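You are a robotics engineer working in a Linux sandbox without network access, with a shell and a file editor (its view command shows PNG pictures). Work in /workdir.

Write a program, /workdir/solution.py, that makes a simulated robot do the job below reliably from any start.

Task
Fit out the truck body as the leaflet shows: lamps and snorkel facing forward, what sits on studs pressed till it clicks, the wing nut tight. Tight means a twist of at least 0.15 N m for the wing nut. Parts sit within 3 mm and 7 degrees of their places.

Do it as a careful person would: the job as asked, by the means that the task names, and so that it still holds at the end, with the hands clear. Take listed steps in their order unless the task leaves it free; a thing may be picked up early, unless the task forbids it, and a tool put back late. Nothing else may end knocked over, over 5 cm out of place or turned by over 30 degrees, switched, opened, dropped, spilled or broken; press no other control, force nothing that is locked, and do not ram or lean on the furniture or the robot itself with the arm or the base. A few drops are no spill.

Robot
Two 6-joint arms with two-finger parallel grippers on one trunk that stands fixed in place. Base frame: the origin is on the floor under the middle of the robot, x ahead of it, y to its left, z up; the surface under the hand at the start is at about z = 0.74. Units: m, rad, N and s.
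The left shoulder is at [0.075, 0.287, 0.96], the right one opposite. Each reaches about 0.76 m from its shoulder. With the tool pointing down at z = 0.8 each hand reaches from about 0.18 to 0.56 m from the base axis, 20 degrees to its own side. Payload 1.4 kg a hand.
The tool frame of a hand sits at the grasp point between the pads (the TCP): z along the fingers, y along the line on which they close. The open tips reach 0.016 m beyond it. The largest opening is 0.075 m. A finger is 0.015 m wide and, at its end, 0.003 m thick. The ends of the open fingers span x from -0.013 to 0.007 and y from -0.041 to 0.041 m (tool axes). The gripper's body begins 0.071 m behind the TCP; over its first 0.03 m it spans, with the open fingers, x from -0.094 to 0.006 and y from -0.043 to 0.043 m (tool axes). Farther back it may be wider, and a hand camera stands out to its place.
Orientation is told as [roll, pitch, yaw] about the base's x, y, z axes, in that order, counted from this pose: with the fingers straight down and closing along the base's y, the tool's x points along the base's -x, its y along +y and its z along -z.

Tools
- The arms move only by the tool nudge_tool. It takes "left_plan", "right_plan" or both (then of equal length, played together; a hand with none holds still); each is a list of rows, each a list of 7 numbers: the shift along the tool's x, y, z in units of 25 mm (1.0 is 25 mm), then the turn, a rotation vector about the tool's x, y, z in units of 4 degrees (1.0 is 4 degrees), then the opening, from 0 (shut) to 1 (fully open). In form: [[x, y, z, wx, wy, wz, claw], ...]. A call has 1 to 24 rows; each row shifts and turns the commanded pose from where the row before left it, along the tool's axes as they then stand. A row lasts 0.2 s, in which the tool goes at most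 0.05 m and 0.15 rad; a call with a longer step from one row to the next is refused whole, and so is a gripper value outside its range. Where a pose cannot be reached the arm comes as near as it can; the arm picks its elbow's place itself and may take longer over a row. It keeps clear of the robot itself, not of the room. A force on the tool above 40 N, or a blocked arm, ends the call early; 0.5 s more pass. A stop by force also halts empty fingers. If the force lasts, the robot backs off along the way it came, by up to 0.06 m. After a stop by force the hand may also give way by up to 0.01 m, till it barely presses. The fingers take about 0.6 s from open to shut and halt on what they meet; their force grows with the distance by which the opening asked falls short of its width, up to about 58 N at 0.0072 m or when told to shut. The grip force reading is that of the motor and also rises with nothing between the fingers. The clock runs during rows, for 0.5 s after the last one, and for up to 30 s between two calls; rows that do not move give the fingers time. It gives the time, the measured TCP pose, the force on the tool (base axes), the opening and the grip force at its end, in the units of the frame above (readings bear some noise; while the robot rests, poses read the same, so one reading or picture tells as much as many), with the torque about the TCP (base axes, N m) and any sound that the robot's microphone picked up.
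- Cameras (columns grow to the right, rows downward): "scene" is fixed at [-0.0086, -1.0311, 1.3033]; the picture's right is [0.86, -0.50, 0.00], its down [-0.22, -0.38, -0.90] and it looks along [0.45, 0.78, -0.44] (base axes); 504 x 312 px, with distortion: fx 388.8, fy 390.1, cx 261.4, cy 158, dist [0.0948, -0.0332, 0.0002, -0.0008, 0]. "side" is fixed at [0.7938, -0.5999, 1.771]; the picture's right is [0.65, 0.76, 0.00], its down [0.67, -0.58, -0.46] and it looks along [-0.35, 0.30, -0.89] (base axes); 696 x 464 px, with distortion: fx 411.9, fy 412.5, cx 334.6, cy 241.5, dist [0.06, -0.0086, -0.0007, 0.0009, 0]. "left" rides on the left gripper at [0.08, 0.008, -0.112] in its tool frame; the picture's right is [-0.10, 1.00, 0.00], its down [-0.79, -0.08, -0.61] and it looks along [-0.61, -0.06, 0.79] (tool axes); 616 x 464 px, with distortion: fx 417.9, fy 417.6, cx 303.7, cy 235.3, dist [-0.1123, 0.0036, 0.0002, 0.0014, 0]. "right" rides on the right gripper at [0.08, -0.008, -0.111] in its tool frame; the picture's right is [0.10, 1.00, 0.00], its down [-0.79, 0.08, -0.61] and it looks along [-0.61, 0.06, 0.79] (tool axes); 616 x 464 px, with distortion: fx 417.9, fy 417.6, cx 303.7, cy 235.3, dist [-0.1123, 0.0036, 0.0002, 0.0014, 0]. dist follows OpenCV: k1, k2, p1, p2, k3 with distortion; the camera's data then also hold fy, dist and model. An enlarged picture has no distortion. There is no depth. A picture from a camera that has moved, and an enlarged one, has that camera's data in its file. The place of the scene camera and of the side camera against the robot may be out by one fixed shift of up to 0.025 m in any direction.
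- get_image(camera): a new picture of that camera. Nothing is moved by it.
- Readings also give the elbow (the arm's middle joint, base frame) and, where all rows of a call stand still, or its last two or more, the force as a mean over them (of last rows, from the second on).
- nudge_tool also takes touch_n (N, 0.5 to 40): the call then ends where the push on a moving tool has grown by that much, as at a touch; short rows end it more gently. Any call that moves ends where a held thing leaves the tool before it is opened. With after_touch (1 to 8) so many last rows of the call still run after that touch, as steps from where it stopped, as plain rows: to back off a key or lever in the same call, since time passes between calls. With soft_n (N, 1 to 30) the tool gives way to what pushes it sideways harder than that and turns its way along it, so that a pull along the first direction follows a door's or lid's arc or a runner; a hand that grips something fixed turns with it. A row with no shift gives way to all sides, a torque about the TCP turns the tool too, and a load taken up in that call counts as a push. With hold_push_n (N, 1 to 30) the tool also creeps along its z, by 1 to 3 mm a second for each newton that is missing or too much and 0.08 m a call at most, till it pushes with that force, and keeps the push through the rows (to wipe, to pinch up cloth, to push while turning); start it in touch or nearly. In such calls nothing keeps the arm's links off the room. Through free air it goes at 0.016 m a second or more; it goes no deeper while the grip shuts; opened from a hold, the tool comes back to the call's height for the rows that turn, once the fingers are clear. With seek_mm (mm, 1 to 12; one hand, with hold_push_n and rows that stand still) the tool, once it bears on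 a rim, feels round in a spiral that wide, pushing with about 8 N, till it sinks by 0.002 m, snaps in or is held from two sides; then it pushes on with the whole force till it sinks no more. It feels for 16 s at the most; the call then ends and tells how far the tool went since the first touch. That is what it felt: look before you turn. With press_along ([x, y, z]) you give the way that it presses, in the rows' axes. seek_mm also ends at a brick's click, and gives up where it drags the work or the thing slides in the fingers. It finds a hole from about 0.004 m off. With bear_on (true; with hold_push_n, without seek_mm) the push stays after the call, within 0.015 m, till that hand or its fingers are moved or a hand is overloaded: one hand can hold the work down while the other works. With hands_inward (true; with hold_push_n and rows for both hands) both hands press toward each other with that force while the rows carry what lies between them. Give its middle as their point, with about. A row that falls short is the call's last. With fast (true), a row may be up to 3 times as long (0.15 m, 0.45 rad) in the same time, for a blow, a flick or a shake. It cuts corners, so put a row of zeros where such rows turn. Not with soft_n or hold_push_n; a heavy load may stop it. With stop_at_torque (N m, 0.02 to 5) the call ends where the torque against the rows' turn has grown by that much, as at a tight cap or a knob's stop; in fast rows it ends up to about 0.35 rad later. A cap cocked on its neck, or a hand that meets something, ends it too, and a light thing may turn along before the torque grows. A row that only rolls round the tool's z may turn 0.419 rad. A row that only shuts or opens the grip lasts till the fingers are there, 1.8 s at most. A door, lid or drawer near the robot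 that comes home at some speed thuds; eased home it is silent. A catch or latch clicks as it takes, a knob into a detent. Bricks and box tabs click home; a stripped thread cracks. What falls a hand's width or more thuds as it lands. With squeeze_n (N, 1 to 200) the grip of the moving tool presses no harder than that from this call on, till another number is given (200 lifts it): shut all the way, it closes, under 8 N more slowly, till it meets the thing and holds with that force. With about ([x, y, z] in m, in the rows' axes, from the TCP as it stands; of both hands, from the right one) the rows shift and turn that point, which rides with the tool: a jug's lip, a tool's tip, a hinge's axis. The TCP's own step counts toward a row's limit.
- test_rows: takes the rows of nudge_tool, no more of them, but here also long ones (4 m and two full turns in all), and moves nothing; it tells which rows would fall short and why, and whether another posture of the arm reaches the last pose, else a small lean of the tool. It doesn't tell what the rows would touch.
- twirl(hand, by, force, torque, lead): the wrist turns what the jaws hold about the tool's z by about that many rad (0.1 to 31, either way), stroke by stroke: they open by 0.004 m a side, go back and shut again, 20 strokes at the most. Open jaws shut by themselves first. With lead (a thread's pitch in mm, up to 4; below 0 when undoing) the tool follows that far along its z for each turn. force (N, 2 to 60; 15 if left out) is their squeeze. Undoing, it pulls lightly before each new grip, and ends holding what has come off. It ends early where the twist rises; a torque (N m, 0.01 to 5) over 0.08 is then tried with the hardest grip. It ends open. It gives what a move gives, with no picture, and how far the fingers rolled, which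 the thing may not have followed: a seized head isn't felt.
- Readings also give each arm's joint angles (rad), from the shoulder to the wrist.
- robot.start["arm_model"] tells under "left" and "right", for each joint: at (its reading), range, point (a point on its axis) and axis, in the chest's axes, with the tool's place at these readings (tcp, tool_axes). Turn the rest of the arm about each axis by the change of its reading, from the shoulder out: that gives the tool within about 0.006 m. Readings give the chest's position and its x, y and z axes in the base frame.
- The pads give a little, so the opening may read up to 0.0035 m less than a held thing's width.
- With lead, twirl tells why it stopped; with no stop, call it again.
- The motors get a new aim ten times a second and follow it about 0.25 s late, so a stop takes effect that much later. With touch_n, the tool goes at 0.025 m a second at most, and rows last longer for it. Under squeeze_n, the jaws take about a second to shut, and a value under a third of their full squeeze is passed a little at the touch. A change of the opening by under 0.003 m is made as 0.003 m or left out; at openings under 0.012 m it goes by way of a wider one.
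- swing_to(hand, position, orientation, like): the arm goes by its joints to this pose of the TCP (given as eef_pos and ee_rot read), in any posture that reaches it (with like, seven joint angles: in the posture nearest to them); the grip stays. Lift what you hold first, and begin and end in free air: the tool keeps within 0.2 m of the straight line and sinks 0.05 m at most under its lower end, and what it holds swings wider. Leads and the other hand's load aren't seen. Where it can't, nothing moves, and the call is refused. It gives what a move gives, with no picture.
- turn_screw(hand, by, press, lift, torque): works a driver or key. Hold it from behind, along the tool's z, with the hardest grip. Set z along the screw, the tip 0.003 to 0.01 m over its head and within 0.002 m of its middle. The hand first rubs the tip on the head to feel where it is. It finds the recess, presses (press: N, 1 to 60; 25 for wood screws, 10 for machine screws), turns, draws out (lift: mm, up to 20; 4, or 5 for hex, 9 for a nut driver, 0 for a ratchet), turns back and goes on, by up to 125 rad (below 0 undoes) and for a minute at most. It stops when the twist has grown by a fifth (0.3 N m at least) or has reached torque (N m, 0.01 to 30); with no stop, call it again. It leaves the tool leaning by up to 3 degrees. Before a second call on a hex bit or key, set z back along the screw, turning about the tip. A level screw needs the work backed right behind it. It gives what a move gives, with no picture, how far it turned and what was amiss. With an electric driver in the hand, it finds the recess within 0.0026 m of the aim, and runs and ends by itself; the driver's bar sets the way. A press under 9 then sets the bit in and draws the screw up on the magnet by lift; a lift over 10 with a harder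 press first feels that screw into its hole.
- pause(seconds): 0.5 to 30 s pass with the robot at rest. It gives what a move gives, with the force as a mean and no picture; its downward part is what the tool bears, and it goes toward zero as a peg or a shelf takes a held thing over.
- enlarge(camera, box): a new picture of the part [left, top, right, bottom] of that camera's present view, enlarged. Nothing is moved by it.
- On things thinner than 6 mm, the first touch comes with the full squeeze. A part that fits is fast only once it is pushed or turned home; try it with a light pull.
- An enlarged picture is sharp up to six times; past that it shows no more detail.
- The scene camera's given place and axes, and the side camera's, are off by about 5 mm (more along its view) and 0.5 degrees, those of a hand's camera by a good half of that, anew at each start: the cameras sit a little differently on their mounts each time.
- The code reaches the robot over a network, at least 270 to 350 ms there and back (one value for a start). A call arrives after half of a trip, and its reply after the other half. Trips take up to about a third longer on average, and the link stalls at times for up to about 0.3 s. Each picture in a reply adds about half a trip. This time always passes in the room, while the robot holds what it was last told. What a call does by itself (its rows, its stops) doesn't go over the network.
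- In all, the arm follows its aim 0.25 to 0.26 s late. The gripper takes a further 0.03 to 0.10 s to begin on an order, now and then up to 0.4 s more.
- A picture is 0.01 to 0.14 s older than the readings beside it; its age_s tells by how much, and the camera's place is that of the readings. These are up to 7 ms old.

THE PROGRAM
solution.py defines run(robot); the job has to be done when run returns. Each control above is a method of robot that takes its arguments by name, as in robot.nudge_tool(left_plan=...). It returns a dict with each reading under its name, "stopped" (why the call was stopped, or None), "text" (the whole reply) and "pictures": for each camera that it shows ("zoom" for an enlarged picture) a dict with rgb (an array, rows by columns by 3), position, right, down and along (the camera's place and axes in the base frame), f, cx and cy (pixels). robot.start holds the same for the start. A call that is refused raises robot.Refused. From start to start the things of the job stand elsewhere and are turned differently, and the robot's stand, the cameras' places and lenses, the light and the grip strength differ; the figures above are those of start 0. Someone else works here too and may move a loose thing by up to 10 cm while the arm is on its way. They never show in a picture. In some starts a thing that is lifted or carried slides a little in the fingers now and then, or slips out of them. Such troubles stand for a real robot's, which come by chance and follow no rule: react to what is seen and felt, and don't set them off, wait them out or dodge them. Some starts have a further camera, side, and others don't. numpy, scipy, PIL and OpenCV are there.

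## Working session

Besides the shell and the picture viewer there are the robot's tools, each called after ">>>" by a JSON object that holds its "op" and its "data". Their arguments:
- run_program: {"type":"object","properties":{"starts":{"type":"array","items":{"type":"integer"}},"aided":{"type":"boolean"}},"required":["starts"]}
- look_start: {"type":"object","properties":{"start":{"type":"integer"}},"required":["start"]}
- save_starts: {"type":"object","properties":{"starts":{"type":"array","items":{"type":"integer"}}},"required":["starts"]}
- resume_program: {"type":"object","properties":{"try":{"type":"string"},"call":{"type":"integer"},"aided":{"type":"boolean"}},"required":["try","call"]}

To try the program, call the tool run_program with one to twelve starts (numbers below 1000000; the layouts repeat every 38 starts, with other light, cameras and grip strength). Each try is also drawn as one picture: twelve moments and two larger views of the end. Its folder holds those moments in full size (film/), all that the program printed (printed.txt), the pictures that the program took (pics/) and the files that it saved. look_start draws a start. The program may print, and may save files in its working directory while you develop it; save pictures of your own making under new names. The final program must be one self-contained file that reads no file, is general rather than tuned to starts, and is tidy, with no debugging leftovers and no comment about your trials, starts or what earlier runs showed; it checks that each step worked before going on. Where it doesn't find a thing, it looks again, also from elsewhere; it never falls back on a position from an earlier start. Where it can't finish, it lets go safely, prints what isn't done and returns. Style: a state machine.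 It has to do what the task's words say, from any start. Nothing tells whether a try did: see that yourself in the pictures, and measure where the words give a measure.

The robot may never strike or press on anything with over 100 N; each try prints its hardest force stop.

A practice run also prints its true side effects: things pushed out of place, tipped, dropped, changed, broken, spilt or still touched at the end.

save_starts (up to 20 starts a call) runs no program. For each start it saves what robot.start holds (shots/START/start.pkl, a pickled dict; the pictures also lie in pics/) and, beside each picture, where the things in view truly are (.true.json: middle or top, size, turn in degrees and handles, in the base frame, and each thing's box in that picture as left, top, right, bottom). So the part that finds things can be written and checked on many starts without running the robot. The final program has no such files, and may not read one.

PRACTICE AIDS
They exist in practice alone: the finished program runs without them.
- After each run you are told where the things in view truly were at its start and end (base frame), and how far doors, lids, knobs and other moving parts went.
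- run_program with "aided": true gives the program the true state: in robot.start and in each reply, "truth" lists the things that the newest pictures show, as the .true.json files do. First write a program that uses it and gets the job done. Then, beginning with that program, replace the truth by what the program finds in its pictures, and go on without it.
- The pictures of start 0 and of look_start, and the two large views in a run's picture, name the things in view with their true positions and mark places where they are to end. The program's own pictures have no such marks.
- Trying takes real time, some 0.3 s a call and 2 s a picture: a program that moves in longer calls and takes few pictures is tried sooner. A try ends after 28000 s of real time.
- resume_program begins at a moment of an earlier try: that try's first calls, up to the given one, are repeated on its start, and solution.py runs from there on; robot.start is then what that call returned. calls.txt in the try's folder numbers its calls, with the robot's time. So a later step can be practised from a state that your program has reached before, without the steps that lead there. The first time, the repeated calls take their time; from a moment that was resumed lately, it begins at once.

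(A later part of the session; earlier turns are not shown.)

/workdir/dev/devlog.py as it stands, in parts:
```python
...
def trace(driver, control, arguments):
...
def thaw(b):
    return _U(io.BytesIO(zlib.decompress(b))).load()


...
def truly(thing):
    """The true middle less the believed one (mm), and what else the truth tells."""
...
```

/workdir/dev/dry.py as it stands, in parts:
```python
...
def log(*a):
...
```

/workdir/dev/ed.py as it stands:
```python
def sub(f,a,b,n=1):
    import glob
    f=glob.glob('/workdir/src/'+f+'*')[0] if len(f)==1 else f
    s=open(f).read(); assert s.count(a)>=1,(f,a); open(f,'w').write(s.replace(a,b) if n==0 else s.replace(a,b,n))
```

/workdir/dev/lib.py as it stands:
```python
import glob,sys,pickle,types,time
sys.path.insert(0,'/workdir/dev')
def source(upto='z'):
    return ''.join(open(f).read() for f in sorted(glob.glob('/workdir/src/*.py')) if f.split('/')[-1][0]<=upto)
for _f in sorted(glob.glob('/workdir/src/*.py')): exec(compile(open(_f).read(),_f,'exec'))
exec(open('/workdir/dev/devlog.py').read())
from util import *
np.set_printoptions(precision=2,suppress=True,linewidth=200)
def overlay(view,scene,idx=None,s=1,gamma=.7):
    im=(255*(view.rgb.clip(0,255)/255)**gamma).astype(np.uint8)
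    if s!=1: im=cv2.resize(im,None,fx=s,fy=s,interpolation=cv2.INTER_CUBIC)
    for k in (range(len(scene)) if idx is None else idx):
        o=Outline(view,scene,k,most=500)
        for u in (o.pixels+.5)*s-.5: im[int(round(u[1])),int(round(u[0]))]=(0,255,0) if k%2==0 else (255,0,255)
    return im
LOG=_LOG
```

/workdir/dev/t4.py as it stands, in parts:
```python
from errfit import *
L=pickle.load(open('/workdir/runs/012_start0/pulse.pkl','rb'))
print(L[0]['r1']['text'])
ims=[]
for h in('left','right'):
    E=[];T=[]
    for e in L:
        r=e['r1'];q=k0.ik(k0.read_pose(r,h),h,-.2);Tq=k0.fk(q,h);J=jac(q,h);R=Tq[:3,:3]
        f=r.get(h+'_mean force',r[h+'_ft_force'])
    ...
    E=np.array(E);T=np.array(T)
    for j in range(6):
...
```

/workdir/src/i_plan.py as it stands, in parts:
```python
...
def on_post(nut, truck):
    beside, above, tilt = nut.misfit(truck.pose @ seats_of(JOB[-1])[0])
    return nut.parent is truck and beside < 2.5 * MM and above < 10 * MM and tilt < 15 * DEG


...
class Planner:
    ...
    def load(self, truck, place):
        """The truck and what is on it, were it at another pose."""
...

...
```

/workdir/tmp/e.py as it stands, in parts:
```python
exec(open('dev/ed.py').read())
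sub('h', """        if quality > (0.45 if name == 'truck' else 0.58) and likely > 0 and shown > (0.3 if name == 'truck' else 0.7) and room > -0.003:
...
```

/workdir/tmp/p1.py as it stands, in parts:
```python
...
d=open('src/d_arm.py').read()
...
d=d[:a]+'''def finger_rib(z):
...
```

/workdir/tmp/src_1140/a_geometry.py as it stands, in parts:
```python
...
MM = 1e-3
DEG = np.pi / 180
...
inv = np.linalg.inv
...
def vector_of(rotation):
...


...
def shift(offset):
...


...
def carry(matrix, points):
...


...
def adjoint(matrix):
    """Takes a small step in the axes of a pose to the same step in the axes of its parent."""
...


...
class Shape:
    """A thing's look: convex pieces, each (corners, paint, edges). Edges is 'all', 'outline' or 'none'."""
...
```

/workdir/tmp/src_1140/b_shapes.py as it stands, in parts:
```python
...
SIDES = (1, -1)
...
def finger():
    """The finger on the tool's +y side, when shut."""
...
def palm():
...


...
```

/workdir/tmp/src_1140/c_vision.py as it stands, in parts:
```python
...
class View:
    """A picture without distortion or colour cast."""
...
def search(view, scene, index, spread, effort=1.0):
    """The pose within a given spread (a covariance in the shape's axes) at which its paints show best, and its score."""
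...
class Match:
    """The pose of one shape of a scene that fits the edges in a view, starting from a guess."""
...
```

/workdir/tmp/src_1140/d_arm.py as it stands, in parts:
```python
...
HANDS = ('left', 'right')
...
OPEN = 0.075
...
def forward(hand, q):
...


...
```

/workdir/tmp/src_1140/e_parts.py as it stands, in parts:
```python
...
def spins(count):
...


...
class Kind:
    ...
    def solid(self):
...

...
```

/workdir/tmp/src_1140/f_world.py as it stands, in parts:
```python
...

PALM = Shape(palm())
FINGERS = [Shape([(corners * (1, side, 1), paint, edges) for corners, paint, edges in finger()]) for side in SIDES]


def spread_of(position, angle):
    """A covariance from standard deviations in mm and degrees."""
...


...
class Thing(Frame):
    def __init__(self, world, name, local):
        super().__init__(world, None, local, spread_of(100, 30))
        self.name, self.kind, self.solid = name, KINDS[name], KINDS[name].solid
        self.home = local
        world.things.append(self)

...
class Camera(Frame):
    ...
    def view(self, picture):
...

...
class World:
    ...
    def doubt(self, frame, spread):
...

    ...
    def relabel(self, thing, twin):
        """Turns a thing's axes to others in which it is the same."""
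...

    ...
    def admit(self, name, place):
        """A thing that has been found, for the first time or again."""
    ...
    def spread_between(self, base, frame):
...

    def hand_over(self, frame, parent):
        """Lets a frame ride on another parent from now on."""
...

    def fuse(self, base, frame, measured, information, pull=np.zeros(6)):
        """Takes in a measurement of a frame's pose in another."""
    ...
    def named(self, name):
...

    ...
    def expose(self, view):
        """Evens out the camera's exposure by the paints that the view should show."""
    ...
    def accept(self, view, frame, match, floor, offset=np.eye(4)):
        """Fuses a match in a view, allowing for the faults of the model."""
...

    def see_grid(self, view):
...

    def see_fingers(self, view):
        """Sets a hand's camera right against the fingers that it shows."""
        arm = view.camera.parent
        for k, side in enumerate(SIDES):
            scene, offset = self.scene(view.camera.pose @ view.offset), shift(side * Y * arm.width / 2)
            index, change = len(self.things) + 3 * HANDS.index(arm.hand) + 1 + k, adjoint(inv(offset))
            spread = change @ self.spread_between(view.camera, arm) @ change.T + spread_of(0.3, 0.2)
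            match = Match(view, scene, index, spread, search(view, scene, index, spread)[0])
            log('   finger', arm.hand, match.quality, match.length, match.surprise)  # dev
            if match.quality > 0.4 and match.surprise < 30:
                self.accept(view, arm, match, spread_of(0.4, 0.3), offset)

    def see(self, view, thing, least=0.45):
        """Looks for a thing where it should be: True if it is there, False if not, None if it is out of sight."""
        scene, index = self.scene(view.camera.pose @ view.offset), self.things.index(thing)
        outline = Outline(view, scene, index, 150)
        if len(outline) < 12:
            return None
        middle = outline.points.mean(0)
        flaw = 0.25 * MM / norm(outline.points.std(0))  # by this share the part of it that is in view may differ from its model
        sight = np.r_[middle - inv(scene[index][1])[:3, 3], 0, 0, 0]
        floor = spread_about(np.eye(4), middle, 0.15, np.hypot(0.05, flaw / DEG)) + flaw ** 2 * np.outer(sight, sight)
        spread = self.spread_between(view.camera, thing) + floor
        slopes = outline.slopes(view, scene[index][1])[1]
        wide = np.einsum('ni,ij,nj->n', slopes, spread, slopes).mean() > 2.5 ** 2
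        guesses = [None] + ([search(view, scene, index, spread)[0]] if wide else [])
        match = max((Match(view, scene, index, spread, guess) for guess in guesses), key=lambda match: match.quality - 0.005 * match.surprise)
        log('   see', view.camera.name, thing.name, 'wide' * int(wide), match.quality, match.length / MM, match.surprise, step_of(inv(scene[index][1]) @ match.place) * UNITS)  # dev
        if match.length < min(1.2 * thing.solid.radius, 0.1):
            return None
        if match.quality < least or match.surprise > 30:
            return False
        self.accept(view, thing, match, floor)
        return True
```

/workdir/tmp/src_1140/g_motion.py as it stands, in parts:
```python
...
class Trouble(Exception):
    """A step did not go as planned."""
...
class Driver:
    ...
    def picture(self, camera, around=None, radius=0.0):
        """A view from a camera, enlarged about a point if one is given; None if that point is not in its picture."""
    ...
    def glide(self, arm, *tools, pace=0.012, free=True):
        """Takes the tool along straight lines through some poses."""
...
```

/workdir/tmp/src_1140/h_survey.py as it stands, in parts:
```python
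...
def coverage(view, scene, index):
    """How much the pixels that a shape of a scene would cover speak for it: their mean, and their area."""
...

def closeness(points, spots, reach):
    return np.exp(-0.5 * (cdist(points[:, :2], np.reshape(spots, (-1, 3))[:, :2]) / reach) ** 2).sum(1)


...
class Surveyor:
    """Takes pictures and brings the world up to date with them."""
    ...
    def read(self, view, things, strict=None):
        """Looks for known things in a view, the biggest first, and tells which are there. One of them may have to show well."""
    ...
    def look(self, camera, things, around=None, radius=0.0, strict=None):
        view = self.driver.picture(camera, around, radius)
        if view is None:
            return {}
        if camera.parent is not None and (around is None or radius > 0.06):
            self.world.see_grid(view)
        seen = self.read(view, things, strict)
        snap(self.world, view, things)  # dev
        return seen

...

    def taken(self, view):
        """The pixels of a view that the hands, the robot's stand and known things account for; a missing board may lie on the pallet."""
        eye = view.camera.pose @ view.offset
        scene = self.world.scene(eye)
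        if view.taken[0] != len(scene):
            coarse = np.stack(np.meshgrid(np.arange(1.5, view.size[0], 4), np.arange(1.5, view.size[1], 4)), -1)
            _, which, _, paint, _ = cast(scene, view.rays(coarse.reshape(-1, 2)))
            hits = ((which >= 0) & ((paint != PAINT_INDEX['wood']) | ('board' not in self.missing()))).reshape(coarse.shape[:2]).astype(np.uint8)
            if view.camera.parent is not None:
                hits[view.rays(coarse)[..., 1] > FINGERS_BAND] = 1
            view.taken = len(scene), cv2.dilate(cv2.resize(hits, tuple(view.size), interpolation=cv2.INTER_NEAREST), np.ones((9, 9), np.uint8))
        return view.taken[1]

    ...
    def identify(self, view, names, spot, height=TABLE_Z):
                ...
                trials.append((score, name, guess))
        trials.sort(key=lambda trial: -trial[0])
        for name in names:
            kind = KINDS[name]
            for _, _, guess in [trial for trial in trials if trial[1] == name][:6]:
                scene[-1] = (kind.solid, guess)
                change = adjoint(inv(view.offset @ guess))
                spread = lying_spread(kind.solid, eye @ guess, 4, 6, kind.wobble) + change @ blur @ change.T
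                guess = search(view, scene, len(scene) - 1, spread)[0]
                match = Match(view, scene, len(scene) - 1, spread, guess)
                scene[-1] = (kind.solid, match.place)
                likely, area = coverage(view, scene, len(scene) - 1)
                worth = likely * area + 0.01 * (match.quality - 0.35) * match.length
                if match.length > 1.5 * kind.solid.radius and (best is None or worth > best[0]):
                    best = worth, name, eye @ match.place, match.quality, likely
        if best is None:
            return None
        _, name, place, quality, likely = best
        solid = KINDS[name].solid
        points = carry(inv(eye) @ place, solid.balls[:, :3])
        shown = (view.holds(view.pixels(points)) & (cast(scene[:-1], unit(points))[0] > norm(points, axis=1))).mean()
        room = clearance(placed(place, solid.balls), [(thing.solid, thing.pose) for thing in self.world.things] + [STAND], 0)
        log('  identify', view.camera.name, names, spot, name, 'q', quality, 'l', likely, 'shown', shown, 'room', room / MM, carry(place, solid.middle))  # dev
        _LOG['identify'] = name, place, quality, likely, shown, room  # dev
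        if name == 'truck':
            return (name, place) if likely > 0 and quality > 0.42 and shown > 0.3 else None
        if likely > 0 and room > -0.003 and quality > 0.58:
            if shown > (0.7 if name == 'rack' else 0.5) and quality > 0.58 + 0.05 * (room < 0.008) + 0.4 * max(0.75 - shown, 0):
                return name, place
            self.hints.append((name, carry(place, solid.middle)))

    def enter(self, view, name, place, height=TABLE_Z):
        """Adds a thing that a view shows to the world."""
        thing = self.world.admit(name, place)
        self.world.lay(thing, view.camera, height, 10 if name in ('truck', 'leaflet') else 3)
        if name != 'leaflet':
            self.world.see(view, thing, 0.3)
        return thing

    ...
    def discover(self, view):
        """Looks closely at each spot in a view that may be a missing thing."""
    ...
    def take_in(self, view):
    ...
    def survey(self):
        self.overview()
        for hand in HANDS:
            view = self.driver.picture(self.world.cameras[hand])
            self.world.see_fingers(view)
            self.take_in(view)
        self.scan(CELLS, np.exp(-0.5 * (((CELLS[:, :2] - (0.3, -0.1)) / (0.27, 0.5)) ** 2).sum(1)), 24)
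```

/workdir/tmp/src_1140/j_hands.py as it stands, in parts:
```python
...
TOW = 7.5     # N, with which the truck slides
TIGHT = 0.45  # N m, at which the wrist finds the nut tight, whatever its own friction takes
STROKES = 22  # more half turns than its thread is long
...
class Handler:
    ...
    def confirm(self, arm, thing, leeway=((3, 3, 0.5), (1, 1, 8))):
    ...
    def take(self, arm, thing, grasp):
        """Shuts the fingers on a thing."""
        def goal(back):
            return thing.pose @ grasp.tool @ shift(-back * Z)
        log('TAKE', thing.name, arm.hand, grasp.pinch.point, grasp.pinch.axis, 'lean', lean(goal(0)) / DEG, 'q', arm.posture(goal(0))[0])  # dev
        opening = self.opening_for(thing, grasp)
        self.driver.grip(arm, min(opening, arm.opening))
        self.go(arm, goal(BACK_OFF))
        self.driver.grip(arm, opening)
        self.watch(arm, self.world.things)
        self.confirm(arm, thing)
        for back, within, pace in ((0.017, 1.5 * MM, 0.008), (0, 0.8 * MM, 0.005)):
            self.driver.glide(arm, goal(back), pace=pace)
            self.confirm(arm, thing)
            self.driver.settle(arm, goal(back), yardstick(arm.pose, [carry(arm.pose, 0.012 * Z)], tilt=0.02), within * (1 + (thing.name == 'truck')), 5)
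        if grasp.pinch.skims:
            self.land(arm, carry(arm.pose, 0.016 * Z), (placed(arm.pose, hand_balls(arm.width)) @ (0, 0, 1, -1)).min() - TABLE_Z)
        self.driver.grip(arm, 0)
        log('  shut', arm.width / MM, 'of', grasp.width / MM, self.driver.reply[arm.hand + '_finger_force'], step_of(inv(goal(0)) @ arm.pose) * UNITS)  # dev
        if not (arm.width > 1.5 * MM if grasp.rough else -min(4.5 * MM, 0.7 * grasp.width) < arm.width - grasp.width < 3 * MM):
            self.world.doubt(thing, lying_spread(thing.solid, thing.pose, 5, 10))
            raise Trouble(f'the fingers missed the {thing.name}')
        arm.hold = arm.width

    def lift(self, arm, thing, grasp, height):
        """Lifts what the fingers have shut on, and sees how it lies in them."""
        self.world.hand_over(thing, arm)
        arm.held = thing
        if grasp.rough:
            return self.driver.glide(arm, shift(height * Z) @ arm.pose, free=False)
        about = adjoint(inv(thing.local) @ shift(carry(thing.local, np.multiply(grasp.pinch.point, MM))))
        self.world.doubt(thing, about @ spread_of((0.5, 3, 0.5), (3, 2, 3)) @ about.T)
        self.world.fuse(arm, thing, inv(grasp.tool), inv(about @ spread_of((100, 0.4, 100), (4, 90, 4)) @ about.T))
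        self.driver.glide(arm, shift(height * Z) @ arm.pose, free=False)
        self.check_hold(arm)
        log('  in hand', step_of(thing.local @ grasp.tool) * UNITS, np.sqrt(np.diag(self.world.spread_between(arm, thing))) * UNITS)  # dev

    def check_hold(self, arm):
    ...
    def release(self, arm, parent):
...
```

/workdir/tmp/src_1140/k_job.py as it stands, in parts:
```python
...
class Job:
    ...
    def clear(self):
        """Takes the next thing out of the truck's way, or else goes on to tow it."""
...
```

```bash
cd /workdir; for r in 42 58 48 53 44; do grep "   finger" runs/055_start$r/log.txt | cut -c8-50 | tr '\n' ' '; echo; done; awk '$1+0>=70 && $1+0<=250' runs/055_start58/log.txt | grep -E "TAKE|shut|board|grid" | grep -v "scan\|identify" | cut -c1-120 | head -40; grep -n "def snap" -A16 dev/devlog.py
```

```text
   finger left 0.79 0.19 5.74    finger left 0.77 0.18 38.80    finger right 0.79 0.16 2.23    finger right 0.76 0.17 3.35 
   finger left 0.78 0.19 3.80    finger left 0.83 0.17 4.18    finger right 0.83 0.16 8.10    finger right 0.86 0.17 32.65 
   finger left 0.77 0.20 5.07    finger left 0.72 0.16 4.31    finger right 0.84 0.17 4.40    finger right 0.85 0.17 3.69 
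   finger left 0.75 0.20 4.67    finger left 0.80 0.18 23.35    finger right 0.82 0.19 2.51    finger right 0.82 0.14 16.98 
   finger left 0.79 0.19 5.98    finger left 0.82 0.15 13.60    finger right 0.83 0.18 5.72    finger right 0.71 0.17 10.20 
  73.7    grid right 0.79 628.63 6.11
  73.7    see right board  0.88 237.11 7.85 [-0.35 -0.34 1.41 -1.57 -0.26 0.27]
  73.7    see right board  0.81 185.87 10.96 [2.61 -2.04 -5.01 -1.98 -0.26 -0.01]
  73.7 BERTH [0.64 -0.12] [0.40 -0.20] ['board', 'board', 'pallet', 'snorkel', 'winch', 'nut', 'lamp', 'lamp']
  73.7 PLAN board direct inf best 3.46 further 2.46 take 0.08 final 0.05 211
  73.7 TAKE board right (0, 0, 5) [0 1 0] lean 0.50 q [0.78 0.86 1.43 0.85 1.58 -0.81]
  88.8    grid right 0.61 764.82 2.16
  88.8    see right board  0.67 278.79 6.85 [-0.26 -0.44 -0.13 -0.53 -0.03 0.01]
  88.8    see right board  0.86 320.18 0.70 [0.15 0.13 0.13 0.07 -0.03 -0.02]
  88.8    grid right 0.53 605.47 0.73
  88.8    see right board  0.86 320.41 0.33 [0.02 0.09 0.12 0.03 0.00 0.01]
  92.9    grid right 0.52 599.05 0.30
  92.9    see right board  0.86 321.83 0.13 [-0.10 0.03 0.06 0.03 -0.08 0.02]
  96.1    grid right 0.54 601.78 0.40
  96.1    see right board  0.85 323.36 0.31 [-0.13 0.06 0.03 0.05 -0.10 0.04]
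 106.3   shut 0.00 of 28.00 40.50 [-0.68 -0.78 -0.41 -0.50 -0.71 0.14]
 106.3 TROUBLE fetch the fingers missed the board
 111.3 BERTH [0.64 -0.12] [0.40 -0.20] ['board', 'board', 'pallet', 'snorkel', 'winch', 'nut', 'lamp', 'lamp']
 111.3 PLAN board direct inf best 4.95 further 2.46 take 0.12 final 0.05 211
 111.3 TAKE board right (0, 0, 5) [0 1 0] lean 0.45 q [0.78 0.85 1.44 0.85 1.58 -0.81]
 121.1    grid right 0.60 758.71 0.19
 121.1    see right board  0.68 286.91 0.54 [-0.07 -0.04 0.09 -0.02 -0.17 0.04]
 121.1    see right board wide 0.86 320.90 0.03 [0.03 0.04 0.04 0.08 0.03 0.03]
 121.1    grid right 0.54 623.48 1.48
 121.1    see right board  0.86 319.78 0.10 [-0.01 0.07 -0.03 0.05 0.04 0.01]
 125.0    grid right 0.53 607.80 2.50
 125.0    see right board  0.86 321.49 0.02 [-0.00 0.01 0.06 -0.02 -0.05 0.01]
 129.9    grid right 0.51 599.49 0.95
 129.9    see right board  0.85 323.37 0.16 [-0.11 0.01 0.02 0.01 -0.06 0.03]
 135.3   shut 0.00 of 28.00 40.90 [-0.73 -0.11 -0.21 -0.66 -0.65 0.81]
 135.3 TROUBLE fetch the fingers missed the board
 140.4 BERTH [0.64 -0.12] [0.40 -0.20] ['board', 'board', 'pallet', 'snorkel', 'winch', 'nut', 'lamp', 'lamp']
 140.4 PLAN board direct inf best 6.25 further 5.29 take 0.12 final 0.05 211
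 140.4 TAKE board left (0, 0, 5) [0 1 0] lean 0.40 q [-0.89 1.04 1.09 0.98 1.55 0.68]
 163.6    grid left 0.83 1209.51 3.02
 163.6    see left board  0.69 248.86 13.00 [-0.22 -0.33 -0.72 -1.17 0.46 -0.11]
 163.6    see left board wide 0.85 316.93 0.12 [-0.23 -0.01 -0.25 -0.11 0.10 0.01]
 163.6    grid left 0.72 1099.89 1.27
 163.6    see left board  0.85 320.25 0.31 [-0.07 0.04 0.15 0.12 0.22 -0.02]
 167.5    grid left 0.73 804.31 2.58
27:def snap(world, view, things=None, name=None):
28-    if not _LOG.get('snap', True): return
29-    scene = world.scene(view.camera.pose @ view.offset)
30-    im = (255 * (view.rgb.clip(0, 255) / 255) ** .7).astype(np.uint8)
31-    for k, t in enumerate(world.things):
32-        if things is None or t in things:
33-            for u in Outline(view, scene, k, 300).pixels: im[int(round(u[1])), int(round(u[0]))] = (255, 0, 255) if t.parent in world.arms.values() else (0, 255, 0)
34-    if name is None:
35-        _LOG['calls'] += 1; name = f"v{_LOG['calls']:03d}_{int(_LOG['t'])}_{view.camera.name}.jpg"; log('   ->', name)
36-    if name: cv2.imwrite(name, im[..., ::-1], [1, 85])
37-    if name and globals().get('DUMP', True):
38-        arm = view.camera.parent
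39-        pickle.dump(dict(pic={**view.picture, 'rgb': cv2.imencode('.jpg', np.ascontiguousarray(view.picture['rgb']), [1, 97])[1]}, C=view.camera.pose, rel=view.offset, gain=view.gain,
40-                         mount=view.camera.local, hand=arm and arm.hand, w=arm and arm.width, grid=world.grid and world.grid.pose, truth=_LOG.get('truth'), t=_LOG['t'], q=arm and arm.q,
41-                         arms={h: (a.pose, a.width) for h, a in world.arms.items()},
42-                         things=[(t.slots.start, t.name, t.pose, 'held' if isinstance(t.parent, Arm) else t.parent and t.parent.slots.start) for t in world.things]), open(name[:-3] + 'pk', 'wb'))
43-    return im
```

```bash
cd /workdir; ls runs/055_start42/pics | head -5; cat runs/055_start42/pics/$(ls runs/055_start42/pics | grep json | sed -n 30p) | tr -d ' \n' | cut -c1-500; echo; head -5 runs/055_start42/calls.txt | cut -c1-150; ls shots | wc -l; grep -n -A14 "^def finger" src/b_shapes.py; grep -n -A32 "^class Match" src/c_vision.py
```

```text
000_left.json
000_left.png
000_right.json
000_right.png
000_scene.json
{"position":[0.2352,-0.2465,1.134],"right":[-0.1039,0.9946,0.0076],"down":[0.7886,0.0777,0.61],"along":[0.6061,0.0694,-0.7924],"f":740.5,"cx":592.7,"cy":160.3,"age_s":0.032}

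1 0.2 s get_image
2 3.8 s get_image
3 4.6 s get_image
4 5.6 s enlarge
5 6.5 s enlarge
38
194:def finger():
195-    """The finger on the tool's +y side, when shut."""
196-    base, knee, tip, front = -59.9, -8.1, 16.1, 5.6
197-    back_knee, back_tip = -25.0, -6.1
198-    ribs = [((front, 2.8, tip - 1), (back_tip, 2.2, tip)), ((front, 6.4, knee), (back_knee, 5.0, knee)),
199-            ((front, 15.9, -32.2), (-38.8, 8.0, -30.6)), ((front, 26.6, base), (-64.0, 17.3, base))]
200-    pieces = [(np.array([(x, y * outer, z) for x, y, z in lower + upper for outer in (0, 1)]), 'finger', 'outline')
201-              for lower, upper in zip(ribs, ribs[1:])]
202-    return pieces + [(box((-94, front), (0, 21), (-71.0, base)), 'finger', 'none')]
203-
204-
205-def palm():
206-    return [(box((-80, -8), (-48, 48), (-92, -78)), 'finger', 'none'), (box((-80, 5), (-45, 45), (-80, -68)), 'finger', 'none'),
207-            (disc(29, (-200, -90), at=(-44, 0, 0), sides=12), 'finger', 'none')]
208-
264:class Match:
265-    """The pose of one shape of a scene that fits the edges in a view, starting from a guess."""
266-
267-    def __init__(self, view, scene, index, spread, guess=None, reaches=(7, 4, 3)):
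268-        shape, expected = scene[index]
269-        self.place = expected if guess is None else guess
270-        self.quality, self.length, self.surprise = 0.0, 0.0, 0.0
271-        stiffness, scene = inv(spread), list(scene)
272-        scale = view.focus[0] / max(carry(self.place, shape.middle)[2], 0.1)
273-        noise = np.hypot(0.4, 0.15 * MM * scale)
274-        for reach in reaches:
275-            scene[index] = (shape, self.place)
276-            self.outline = outline = Outline(view, scene, index)
277-            if len(outline) < 8:
278-                self.quality = self.length = 0.0
279-                return
280-            reach = int(reach * max(1, noise / 0.7))
281-            offsets, weights = outline.candidates(view, reach)
282-            shared = max(1.0, 4 * MM * scale / outline.spacing)
283-            for sigma in np.geomspace(max(reach / 2.5, 1.5 * noise), 1.5 * noise, 5):
284-                moved, slopes = outline.slopes(view, self.place)
285-                misses = offsets - moved[:, None]
286-                likes = weights * np.exp(-0.5 * (misses / sigma) ** 2)
287-                shares = likes / (likes.sum(1, keepdims=True) + 0.08)
288-                self.trust = shares.sum(1) * outline.contrast / (noise ** 2 * shared)
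289-                self.misses = (shares * misses).sum(1) / (shares.sum(1) + 1e-9)
290-                swell = self.trust @ slopes / (self.trust.sum() + 1 / (0.6 * noise) ** 2)  # all edges may seem to lie outward
291-                self.information = slopes.T * self.trust @ slopes - np.outer(swell, self.trust @ slopes)
292-                self.pull = slopes.T @ (self.trust * self.misses) - swell * (self.trust @ self.misses)
293-                back = step_of(inv(self.place) @ expected)
294-                step = np.linalg.solve(self.information + stiffness, self.pull + stiffness @ back)
295-                self.place = self.place @ pose_of(step)
296-                self.pull, self.misses = self.pull - self.information @ step, self.misses - slopes @ step
```

```bash
cd /workdir; cat > tmp/t13.py <<'E'
exec(open('/workdir/dev/lib.py').read())
import json
from PIL import Image
LOG['quiet']=True
def pair(w): return Shape([(c*(1,s,1)+(0,s*w/2/MM,0),p,e) for s in SIDES for c,p,e in finger()])
for run in sys.argv[1:]:
    T=pickle.load(open(f'runs/{run}/trace.pkl','rb'))
    times={int(l.split()[0]):float(l.split()[1]) for l in open(f'runs/{run}/calls.txt')};times[0]=0
    job,n=thaw(open(sorted(glob.glob(f'runs/{run}/j*.z'))[-1],'rb').read())
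    for hand in HANDS:
        cam=job.world.cameras[hand];out=[]
        fs=sorted(glob.glob(f'runs/{run}/pics/*_{hand}.png'),key=lambda f:int(f.split('/')[-1].split('_')[0]))
        for f in fs[:1]+fs[1::max(1,len(fs)//24)]:
            k=int(f.split('/')[-1].split('_')[0]);d=json.load(open(f[:-3]+'json'));d['rgb']=np.array(Image.open(f).convert('RGB'))
            es=[e for e in T if e['t']<=times[k]+.01];w=es[-1][hand][4] if es else .075
            v=View(d,cam.gain);sc=[(pair(w),inv(cam.given)),(PALM,inv(cam.given))]
            sp=adjoint(cam.given)@spread_of(2.5,.3)@adjoint(cam.given).T+spread_of(.3,.2)
            m=Match(v,sc,0,sp,search(v,sc,0,sp)[0])
            if m.quality>.55: out.append((w/MM,*(carry(cam.local@m.place,.016*Z)-.016*Z)/MM,m.quality,m.surprise))
        out=np.array(out)
        print(run,hand,'first',out[0].round(1),'| wide',out[out[:,0]>40,1:4].mean(0).round(1),out[out[:,0]>40,3].std().round(1),'narrow',out[out[:,0]<25,1:4].mean(0).round(1),out[out[:,0]<25,3].std().round(1),len(out))
E
export OMP_NUM_THREADS=1; python tmp/t13.py 055_start42 055_start58 055_start48 055_start53 055_start44 055_start55 055_start56 055_start60 2>&1 | tail -20
```

```text
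Traceback (most recent call last):
  File "/workdir/tmp/t13.py", line 15, in <module>
    es=[e for e in T if e['t']<=times[k]+.01];w=es[-1][hand][4] if es else .075
                                ~~~~~^^^
KeyError: 1408
```

```bash
cd /workdir; ls runs/055_start42/pics | sed -n 28,40p | tr '\n' ' '; tail -2 runs/055_start42/calls.txt; ls runs/055_start42/pics | sort -n | tail -3; sed -n 6,22p runs/055_start42/calls.txt | tr '\n' ';'; ls runs/055_start42/pics | wc -l; grep -c "get_image\|enlarge" runs/055_start42/calls.txt
```

```text
012_zoom.png 013_zoom.json 013_zoom.png 014_zoom.json 014_zoom.png 015_zoom.json 015_zoom.png 017_zoom.json 017_zoom.png 018_zoom.json 018_zoom.png 019_zoom.json 019_zoom.png 1394 2848.6 s nudge_tool
1395 2851.0 s nudge_tool
1459_zoom.png
1462_zoom.json
1462_zoom.png
6 7.6 s enlarge;7 8.8 s enlarge;8 9.9 s enlarge;9 11.1 s enlarge;10 12.2 s enlarge;11 14.3 s enlarge;12 16.0 s enlarge;13 17.7 s enlarge;14 20.5 s enlarge;15 22.2 s enlarge;16 23.9 s enlarge;17 25.9 s enlarge;18 27.2 s enlarge;19 28.8 s get_image;20 29.9 s enlarge;21 31.2 s enlarge;22 32.5 s enlarge;974
483
```

```bash
cd /workdir; python - <<'E'
s=open('tmp/t13.py').read()
s=s.replace("times={int(l.split()[0]):float(l.split()[1]) for l in open(f'runs/{run}/calls.txt')};times[0]=0",
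"ks=sorted({int(f.split('/')[-1].split('_')[0]) for f in glob.glob(f'runs/{run}/pics/*.png')});times=dict(zip(ks,[0]+[float(l.split()[1]) for l in open(f'runs/{run}/calls.txt') if 'get_image' in l or 'enlarge' in l]))")
open('tmp/t13.py','w').write(s)
E
export OMP_NUM_THREADS=1; python tmp/t13.py 055_start42 055_start58 055_start48 055_start53 055_start44 055_start55 055_start56 055_start60 2>&1 | tail -20
```

```text
055_start42 left first [75.   0.3  0.5 -3.9  0.8  3.7] | wide [ 0.4  0.6 -4.5] 0.4 narrow [ 0.1  0.6 -3.6] 1.9 22
055_start42 right first [75.   0.8  0.4 -1.4  0.7  5. ] | wide [ 1.   0.4 -1.5] 0.3 narrow [ 1.3  0.4 -1.5] 0.0 28
055_start58 left first [75.   0.6 -0.7 -0.2  0.8  5.3] | wide [ 0.8 -0.6 -0.6] 0.5 narrow [ 0.9 -0.6 -0.9] 1.1 28
055_start58 right first [75.   0.1 -0.4 -2.6  0.8 23.6] | wide [ 0.2 -0.4 -2.8] 0.5 narrow [-0.9 -0.3 -0.2] 1.9 13
055_start48 left first [75.   0.6  0.9 -1.5  0.7  7.1] | wide [ 0.8  0.9 -1.7] 0.1 narrow [ 1.7  1.1 -3.2] 1.8 17
055_start48 right first [75.   0.8  0.4 -1.7  0.8  6.1] | wide [ 0.9  0.4 -2.1] 0.5 narrow [ 0.2  0.4 -0.7] 1.9 31
055_start53 left first [75.   0.7 -0.5 -4.4  0.8  3.9] | wide [ 0.7 -0.5 -4. ] 0.5 narrow [ 0.5 -0.4 -4.2] 1.3 23
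055_start53 right first [75.  -0.3 -0.6 -2.7  0.8  8.5] | wide [-0.1 -0.7 -2.9] 0.8 narrow [-1.8 -0.6  0.5] 2.1 27
055_start44 left first [75.   0.9  0.3 -2.2  0.8  5.5] | wide [ 1.   0.4 -2.8] 0.3 narrow [-1.4 -0.  -1.8] 1.7 26
055_start44 right first [75.  -0.2 -0.1  1.2  0.7  9.8] | wide [ 0.2 -0.2 -0. ] 0.6 narrow [ 1.  -0.3 -1.5] 1.4 24
055_start55 left first [75.  -0.5 -0.7 -1.3  0.8 10. ] | wide [-0.3 -0.7 -1.9] 1.0 narrow [-3.6 -1.1  2.6] 2.8 20
055_start55 right first [75.   0.4  0.3 -4.   0.7  7.7] | wide [ 0.6  0.2 -4. ] 0.4 narrow [ 2.  -0.1 -6.7] 0.0 32
055_start56 left first [75.   0.   0.3 -1.9  0.8  4.1] | wide [ 0.2  0.4 -1.9] 0.3 narrow [ 0.6  0.5 -2.4] 0.3 15
055_start56 right first [75.   0.6  0.7 -1.9  0.8 18.5] | wide [ 0.8  0.7 -2.2] 0.4 narrow [-0.4  0.8  0.2] 2.9 23
055_start60 left first [75.  -0.1  0.5 -1.2  0.9 10.3] | wide [ 0.1  0.6 -1.6] 0.6 narrow [-1.6  0.5 -0.2] 1.2 25
055_start60 right first [75.   0.4  0.3 -1.3  0.7  6. ] | wide [ 0.5  0.3 -1.3] 0.1 narrow [ 0.5  0.2 -1.2] 0.3 21
```

```bash
cd /workdir; cp -r src tmp/src_1240; cat > tmp/e1.py <<'E'
exec(open('dev/ed.py').read())
s=open('src/f_world.py').read()
a=s.index('    def see_fingers');b=s.index('    def see(self')
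s=s[:a]+'''    def see_fingers(self, view):
        """Sets a hand's camera right against the wide open fingers that it shows."""
        arm, floor = view.camera.parent, spread_of(0.3, 0.3)
        jaws = Shape([piece for side in SIDES for piece in jaw(side, arm.width)])
        scene = [(shape, inv(view.camera.local @ view.offset)) for shape in (jaws, PALM)]
        spread = self.spread_between(view.camera, arm) + 4 * floor
        match = Match(view, scene, 0, spread, search(view, scene, 0, spread)[0])
        log('   finger', arm.hand, match.quality, match.length, match.surprise, (carry(view.camera.local @ view.offset @ match.place, 0.016 * Z) - 0.016 * Z) / MM)  # dev
        if match.quality > 0.55:
            self.accept(view, arm, match, floor)

'''+s[b:]
s=s.replace('''PALM = Shape(palm())
FINGERS = [Shape([(corners * (1, side, 1), paint, edges) for corners, paint, edges in finger()]) for side in SIDES]
''','''def jaw(side, width):
    return [((corners + width / 2 / MM * Y) * (1, side, 1), paint, edges) for corners, paint, edges in finger()]


PALM, FINGERS = Shape(palm()), [Shape(jaw(side, 0)) for side in SIDES]
''')
open('src/f_world.py','w').write(s)
sub('h','''        if view.camera.parent is not None:
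            self.world.see_grid(view)
        self.read(view, self.world.things)
        self.discover(view)''','''        if view.camera.parent.opening == OPEN:
            self.world.see_fingers(view)
        self.world.see_grid(view)
        self.read(view, self.world.things)
        self.discover(view)''')
sub('h','''            view = self.driver.picture(self.world.cameras[hand])
            self.world.see_fingers(view)
            self.take_in(view)
''','''            self.take_in(self.driver.picture(self.world.cameras[hand]))
''')
E
python tmp/e1.py; grep -n "take_in" src/*.py dev/dry.py; cat > tmp/t14.py <<'E'
exec(open('/workdir/dev/lib.py').read())
import json
from PIL import Image
for run in sys.argv[1:]:
    T=pickle.load(open(f'runs/{run}/trace.pkl','rb'))
    ks=sorted({int(f.split('/')[-1].split('_')[0]) for f in glob.glob(f'runs/{run}/pics/*.png')});times=dict(zip(ks,[0]+[float(l.split()[1]) for l in open(f'runs/{run}/calls.txt') if 'get_image' in l or 'enlarge' in l]))
    js=sorted(glob.glob(f'runs/{run}/j*.z'))
    W0=thaw(open(js[0],'rb').read())[0].world;W1=thaw(open(js[-1],'rb').read())[0].world
    for hand in HANDS:
        f=lambda W:carry(inv(W.cameras[hand].local),.016*Z)
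        R=W0.cameras[hand].given[:3,:3];g=carry(inv(W0.cameras[hand].given),.016*Z)
        print(run,hand,'tip after survey',R@(f(W0)-g)/MM,'at end',R@(f(W1)-g)/MM,'rot',vector_of(R.T@W1.cameras[hand].local[:3,:3])/DEG)
E
python tmp/t14.py 055_start42 055_start58 055_start53 055_start55
```

```text
src/h_survey.py:270:            self.take_in(self.driver.picture(self.world.cameras[arm.hand]))
src/h_survey.py:274:    def take_in(self, view):
src/h_survey.py:302:            self.take_in(self.driver.picture(self.world.cameras[hand]))
055_start42 left tip after survey [-0.33  1.37  4.06] at end [ 1.82 -0.12  1.98] rot [ 0.08  0.31 -0.08]
055_start42 right tip after survey [-1.42 -1.18  0.12] at end [-2.34 -1.45  1.57] rot [ 0.19  0.15 -0.14]
055_start58 left tip after survey [-0.58 -2.92 -1.12] at end [-1.42 -2.61  0.08] rot [ 0.12 -0.17  0.11]
055_start58 right tip after survey [ 2.17  2.   -2.76] at end [ 5.48  0.04 -6.84] rot [0.34 0.18 0.02]
055_start53 left tip after survey [ 0.61 -1.91  3.76] at end [ 2.12 -1.33  3.37] rot [-0.2   0.18  0.18]
055_start53 right tip after survey [ 1.12 -3.26 -0.67] at end [ 2.71 -2.99 -1.61] rot [0.01 0.11 0.04]
055_start55 left tip after survey [ 2.15  1.17 -3.69] at end [ 3.61  1.96 -4.33] rot [ 0.01 -0.11 -0.04]
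055_start55 right tip after survey [-2.39  3.08  0.88] at end [-0.9   2.68  0.03] rot [ 0.12 -0.15 -0.27]
```

```bash
cd /workdir; cat > tmp/e2.py <<'E'
exec(open('dev/ed.py').read())
sub('f','''        """Sets a hand's camera right against the wide open fingers that it shows."""
        arm, floor = view.camera.parent, spread_of(0.3, 0.3)
''','''        """Sets a hand's camera right against the fingers that it shows, if they are wide open."""
        arm, floor = view.camera.parent, spread_of(0.3, 0.3)
        if arm.width < 0.04 or arm.held is not None:
            return
''')
sub('h','''        if view.camera.parent.opening == OPEN:
            self.world.see_fingers(view)
''','''        self.world.see_fingers(view)
''')
sub('h','''        if camera.parent is not None and (around is None or radius > 0.06):
''','''        if camera.parent is not None and around is None:
            self.world.see_fingers(view)
        if camera.parent is not None and (around is None or radius > 0.06):
''')
# the snorkel's way round
sub('h','''                guess = search(view, scene, len(scene) - 1, spread)[0]
                match = Match(view, scene, len(scene) - 1, spread, guess)
                scene[-1] = (kind.solid, match.place)
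                likely, area = coverage(view, scene, len(scene) - 1)
                worth = likely * area + 0.01 * (match.quality - 0.35) * match.length
                if match.length''','''                worth, match, likely = rate(view, scene, len(scene) - 1, spread)
                if match.length''')
sub('h','''def closeness(''','''def rate(view, scene, index, spread):
    """Fits a shape of a scene to a view: how much speaks for it in all, the match, and how much its paints do."""
    match = Match(view, scene, index, spread, search(view, scene, index, spread)[0])
    likely, area = coverage(view, [*scene[:index], (scene[index][0], match.place), *scene[index + 1:]], index)
    return likely * area + 0.01 * (match.quality - 0.35) * match.length, match, likely


def closeness(''')
sub('h','''    def taken(self''','''    def faces_about(self, camera, thing):
        """Whether a thing that looks much the same from behind is the other way round than was thought."""
        view, index = self.driver.picture(camera, thing.middle, 1.5 * thing.solid.radius), self.world.things.index(thing)
        if view is None:
            return False
        scene, spread = self.world.scene(camera.pose @ view.offset), self.world.spread_between(camera, thing) + spread_of(1, 3)
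        worths = [rate(view, [*scene[:index], (thing.solid, scene[index][1] @ turn), *scene[index + 1:]], index, spread)[0] for turn in spins(2)]
        log('   faces', thing.name, np.array(worths) * 1e3, truly(thing))  # dev
        return worths[1] > worths[0] + 0.04 * abs(worths[0])

    def taken(self''')
sub('h',"shown > (0.7 if name == 'rack' else 0.5)","shown > {'rack': 0.7, 'snorkel': 0.9}.get(name, 0.5)")
E
python tmp/e2.py; cat tmp/t4.py | head -20; grep -n "def keep_case" -A12 dev/devlog.py; grep -n "def load_case" -A10 dev/*.py
```

```text
exec(open('/workdir/dev/lib.py').read())
import glob;LOG['file']=open('/dev/null','w');LOG['cases']=False
fs=sorted(glob.glob('/workdir/runs/054_start3/c*_identify.z'))[:40:4]
t0=time.process_time()
for f in fs:
    W,v,info=load_case(f);S=Surveyor(types.SimpleNamespace(world=W,random=None));r=S.identify(v,**info);print(r and (r[0],r[1][:2,3].round(4).tolist()),end=' ')
print(time.process_time()-t0)
80:def keep_case(tag, world, view=None, **info):
81-    if not _LOG.get('cases', True): return
82-    _LOG['case'] = _LOG.get('case', 0) + 1
83-    v = view and (view.camera.name, {**view.picture, 'rgb': cv2.imencode('.jpg', np.ascontiguousarray(view.picture['rgb']), [1, 97])[1]})
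84-    open(f"c{_LOG['case']:03d}_{tag}.z", 'wb').write(freeze((world, v, info)))
85-    log('   case', _LOG['case'])
86-
87-
88-def load_case(path):
89-    world, v, info = thaw(open(path, 'rb').read())
90-    view = v and world.cameras[v[0]].view({**v[1], 'rgb': cv2.imdecode(v[1]['rgb'], 1)})
91-    return world, view, info
92-
dev/devlog.py:88:def load_case(path):
dev/devlog.py-89-    world, v, info = thaw(open(path, 'rb').read())
dev/devlog.py-90-    view = v and world.cameras[v[0]].view({**v[1], 'rgb': cv2.imdecode(v[1]['rgb'], 1)})
dev/devlog.py-91-    return world, view, info
dev/devlog.py-92-
dev/devlog.py-93-
dev/devlog.py-94-class Counted:
dev/devlog.py-95-    """The robot, with its calls counted."""
dev/devlog.py-96-    def __init__(self, robot): self.robot, self.start, self.Refused, self.count = robot, robot.start, robot.Refused, 0
dev/devlog.py-97-    def __getattr__(self, name):
dev/devlog.py-98-        def call(**arguments):
```

```bash
cd /workdir; cat > tmp/t15.py <<'E'
exec(open('/workdir/dev/lib.py').read())
import json,re
from PIL import Image
LOG['file']=open('/dev/null','w')
out=[]
log=lambda *a:(out.append(a[2]) if 'faces' in str(a[0]) else None)
for run in sys.argv[1:]:
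    T=pickle.load(open(f'runs/{run}/trace.pkl','rb'))
    fs=sorted(glob.glob(f'runs/{run}/pics/*.png'),key=lambda f:int(f.split('/')[-1].split('_')[0]));fs=[f for f in fs if '/000_' not in f]
    ts=[float(l.split()[1]) for l in open(f'runs/{run}/calls.txt') if 'get_image' in l or 'enlarge' in l]
    keep_=None;res=[]
    for l in open(f'runs/{run}/log.txt'):
        m=re.search(r'== keep (\d+) (\d+)',l)
        if m: keep_=f'runs/{run}/j{int(m[1]):04d}_{m[2]}.z'
        if 'TAKE snorkel' in l:
            t=float(l.split()[0]);hand=l.split()[3]
            ks=[k for k in range(len(ts)) if ts[k]>t+3 and 'zoom' in fs[k]]
            if not ks: continue
            k=ks[0];job,_=thaw(open(keep_,'rb').read());W=job.world;arm=W.arms[hand];e=[e for e in T if e['t']<=ts[k]][-1]
            arm.q,arm.width=e[hand][0],e[hand][4];arm.read=forward(hand,arm.q)
            d=json.load(open(fs[k][:-3]+'json'));d['rgb']=np.array(Image.open(fs[k]).convert('RGB'));cam=W.cameras[hand];v=cam.view(d);W.expose(v)
            th=W.named('snorkel')[0];W.doubt(th,spread_of(3,2));s=W.see(v,th)
            S=Surveyor(types.SimpleNamespace(world=W,random=None,picture=lambda *a:v));out.clear()
            f=S.faces_about(cam,th);res.append(f'{s} {out[0][1]/out[0][0]:.2f}' if out else '-')
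    print(run,res)
E
export OMP_NUM_THREADS=1; python tmp/t15.py 055_start{55,42,44,48,53,56,58,60} 054_start{15,22,3,30,4,8}
```

```text
055_start55 ['True 1.19', 'True 1.07', 'True 1.07', 'True 1.01', 'True 1.01', 'True 1.08', 'None nan', 'None nan', 'True 0.99', 'True 0.99']
055_start42 ['True 0.85', 'True 0.77', 'True 0.85', 'True 0.94']
055_start44 ['True 0.91', 'True 0.96', 'True 0.88']
055_start48 ['True 0.94', 'True 0.92', 'True 0.77', 'True 1.06']
055_start53 ['True 0.83', 'True 0.98', 'True 0.92']
055_start56 ['True 0.88', 'True 0.83']
055_start58 ['True 0.85', 'True 0.92', 'True 0.93']
055_start60 ['True 0.79', 'True 0.85', 'True 0.86', 'True 0.86', 'True 0.87', 'True 0.93']
054_start15 ['True 0.79', 'True 0.82', 'True 0.99', 'True 0.90']
054_start22 []
054_start3 ['True 0.84', 'True 0.88', 'True 0.96']
054_start30 ['False 1.02', 'True 0.87', 'True 0.94', 'True 0.94']
054_start4 []
054_start8 ['True 0.85', 'True 0.89', 'True 0.81']/workdir/tmp/t15.py:24: RuntimeWarning: invalid value encountered in scalar divide
  f=S.faces_about(cam,th);res.append(f'{s} {out[0][1]/out[0][0]:.2f}' if out else '-')
```

```bash
cd /workdir; cat > tmp/e3.py <<'E'
exec(open('dev/ed.py').read())
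s=open('src/h_survey.py').read()
a=s.index('    def faces_about');b=s.index('    def taken(self')
s=s[:a]+'''    def check_facing(self, camera, thing):
        """Weighs what a camera shows of which way round a thing is that looks much the same from behind."""
        view, index = self.driver.picture(camera, thing.middle, 1.5 * thing.solid.radius), self.world.things.index(thing)
        if view is not None:
            scene, spread = self.world.scene(camera.pose @ view.offset), self.world.spread_between(camera, thing) + spread_of(1, 3)
            ahead, about = (rate(view, [*scene[:index], (thing.solid, scene[index][1] @ turn), *scene[index + 1:]], index, spread)[0] for turn in spins(2))
            thing.faith += (ahead - about) / max(ahead, about, 500 * MM ** 2)
            log('   faces', thing.name, ahead * 1e3, about * 1e3, thing.faith, truly(thing))  # dev
        if thing.faith < -0.04:
            thing.faith = -thing.faith
            self.world.relabel(thing, spins(2)[1])
            raise Trouble(f'the {thing.name} faces the other way')

'''+s[b:]
s=s.replace('''        thing = self.world.admit(name, place)
''','''        thing = self.world.admit(name, place)
        thing.faith = 0
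''')
open('src/h_survey.py','w').write(s)
sub('f','''        self.home = local
''','''        self.home, self.faith = local, 0  # how much speaks for its facing the way it is thought to
''')
sub('j','''        self.confirm(arm, thing)
        for back, within''','''        self.confirm(arm, thing)
        if thing.name == 'snorkel':
            self.surveyor.check_facing(self.world.cameras[arm.hand], thing)
        for back, within''')
# what is fast is not lifted
sub('j','''        self.world.hand_over(thing, arm)
        arm.held = thing
        if grasp.rough:
            return self.driver.glide(arm, shift(height * Z) @ arm.pose, free=False)
        about = adjoint(inv(thing.local) @ shift(carry(thing.local, np.multiply(grasp.pinch.point, MM))))
        self.world.doubt(thing, about @ spread_of((0.5, 3, 0.5), (3, 2, 3)) @ about.T)
        self.world.fuse(arm, thing, inv(grasp.tool), inv(about @ spread_of((100, 0.4, 100), (4, 90, 4)) @ about.T))
        self.driver.glide(arm, shift(height * Z) @ arm.pose, free=False)
        self.check_hold(arm)
''','''        start, base = arm.pose, thing.parent
        self.world.hand_over(thing, arm)
        arm.held = thing
        if not grasp.rough:
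            about = adjoint(inv(thing.local) @ shift(carry(thing.local, np.multiply(grasp.pinch.point, MM))))
            self.world.doubt(thing, about @ spread_of((0.5, 3, 0.5), (3, 2, 3)) @ about.T)
            self.world.fuse(arm, thing, inv(grasp.tool), inv(about @ spread_of((100, 0.4, 100), (4, 90, 4)) @ about.T))
        self.driver.glide(arm, shift(height * Z) @ start, free=False)
        if arm.force[2] < -HEAVIEST:
            self.driver.glide(arm, start, free=False)
            self.release(arm, base)
            raise Trouble(f'the {thing.name} does not come off')
        if not grasp.rough:
            self.check_hold(arm)
''')
sub('j','''TIGHT = 0.45''','''HEAVIEST = 6  # N, more than any part weighs
TIGHT = 0.45''')
sub('i',"beside < 2.5 * MM and above < 10 * MM","beside < 5 * MM and above < 11 * MM")
E
python tmp/e3.py; grep -h "LEFT nut" runs/05[0-5]*/log.txt | cut -c1-80; g(){ awk -v a=$2 -v b=$3 '$1+0>=a && $1+0<=b' runs/055_start$1/log.txt | grep -E "$4" | cut -c1-125; }; for r in 42 48 55 56 58; do grep -E "TAKE|PUT|is not where|identify.* lamp" runs/055_start$r/log.txt | grep -B2 -A1 "lamp is not where" | cut -c1-118 | sed "s/^/$r /"; done
```

```text
1814.3 LEFT nut True False [-0.41 -0.50 6.88 -0.19 0.68 0.22] TRUE -
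3586.1 LEFT nut True False [0.68 -0.20 7.32 0.18 0.33 -0.43] TRUE -
2834.2 LEFT nut True False [-0.23 -0.37 7.81 -0.45 0.52 -0.26] TRUE -
2232.6 LEFT nut True False [-0.10 0.05 6.65 0.31 0.35 0.23] TRUE -
3534.8 LEFT nut True False [0.50 -0.13 6.65 0.56 0.40 0.24] TRUE -
3386.6 LEFT nut True False [0.45 -0.69 7.07 -0.14 0.21 0.71] TRUE -
3604.3 LEFT nut True False [0.28 -0.45 7.24 -0.78 -1.20 -0.03] TRUE -
4124.2 LEFT nut True False [-0.82 0.89 7.96 0.70 0.46 -0.13] TRUE -
3378.1 LEFT nut True False [2.88 -0.39 8.70 -1.75 -4.63 -2.23] TRUE -
42  515.7 PUT extinguisher [0.45 0.39 0.74] lean 21.36
42  538.6 TAKE lamp left (2.5, 0, 18.6) [0 1 0] lean 7.63 q [-0.85 0.97 1.22 0.78 1.46 -1.03]
42  551.9 TROUBLE fetch the lamp is not where it was
42  571.2   identify right ('lamp',) [0.43 0.01 0.75] lamp q 0.84 l 1.91 shown 1.00 room 40.00 [0.43 0.01 0.75]
48  918.3 PUT extinguisher [0.38 0.38 0.74] lean 21.15
48  946.7 TAKE lamp left (2.5, 0, 18.6) [0 1 0] lean 7.67 q [-0.98 0.97 1.26 0.80 1.74 0.92]
48  961.3 TROUBLE fetch the lamp is not where it was
48  978.1   identify right ('lamp',) [0.40 -0.09 0.75] lamp q 0.82 l 1.97 shown 1.00 room 40.00 [0.40 -0.09 0.75]
55  849.2 TAKE rack left (22, -76.8, 29.3) [0 1 0] lean 14.96 q [-0.69 1.10 0.95 0.92 1.43 -0.84]
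55  947.9 TAKE lamp right (2.5, 0, 18.6) [0 0.97 0.26] lean 37.57 q [0.26 1.41 0.64 0.99 2.22 -1.78]
55  962.4 TROUBLE fetch the lamp is not where it was
55  969.4   identify right ('lamp',) [0.64 -0.23 0.75] lamp q 0.84 l 2.02 shown 1.00 room 39.21 [0.64 -0.23 0.75]
56  615.2 TAKE rack right (0, -76.8, 29.3) [0 1 0] lean 22.38 q [-0.31 1.01 1.25 0.67 1.94 -1.97]
56  710.3 TAKE lamp right (2.5, 0, 18.6) [0 1 0] lean 45.09 q [-1.00 0.79 1.79 -0.27 1.30 -0.40]
56  725.8 TROUBLE fetch the lamp is not where it was
56  733.1   identify right ('lamp',) [0.32 -0.71 0.75] lamp q 0.85 l 2.03 shown 1.00 room 40.00 [0.32 -0.71 0.75]
58 1593.9 PUT lamp [0.53 -0.19 0.75] lean 13.95
58 1615.3 TAKE lamp right (2.5, 0, 18.6) [0 1 0] lean 37.57 q [-0.11 1.18 1.13 0.93 0.92 1.41]
58 1630.5 TROUBLE fetch the lamp is not where it was
58 1643.8   identify left ['lamp'] [0.39 0.17 0.75] lamp q 0.42 l 1.67 shown 0.68 room 2.80 [0.41 0.17 0.75]
58 --
58 1962.7 TAKE truck right (-125, 92.4, 80) [0 1 0] lean 29.90 q [0.26 0.02 2.48 0.47 1.08 -1.21]
58 2047.4 TAKE lamp right (0, 0, 18.6) [1 0 0] lean 34.80 q [0.18 0.51 2.56 0.07 0.96 1.57]
58 2069.6 TROUBLE fetch the lamp is not where it was
58 2082.5   identify left ('lamp',) [0.48 -0.18 0.75] lamp q 0.83 l 1.99 shown 1.00 room 40.00 [0.48 -0.18 0.75]
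```

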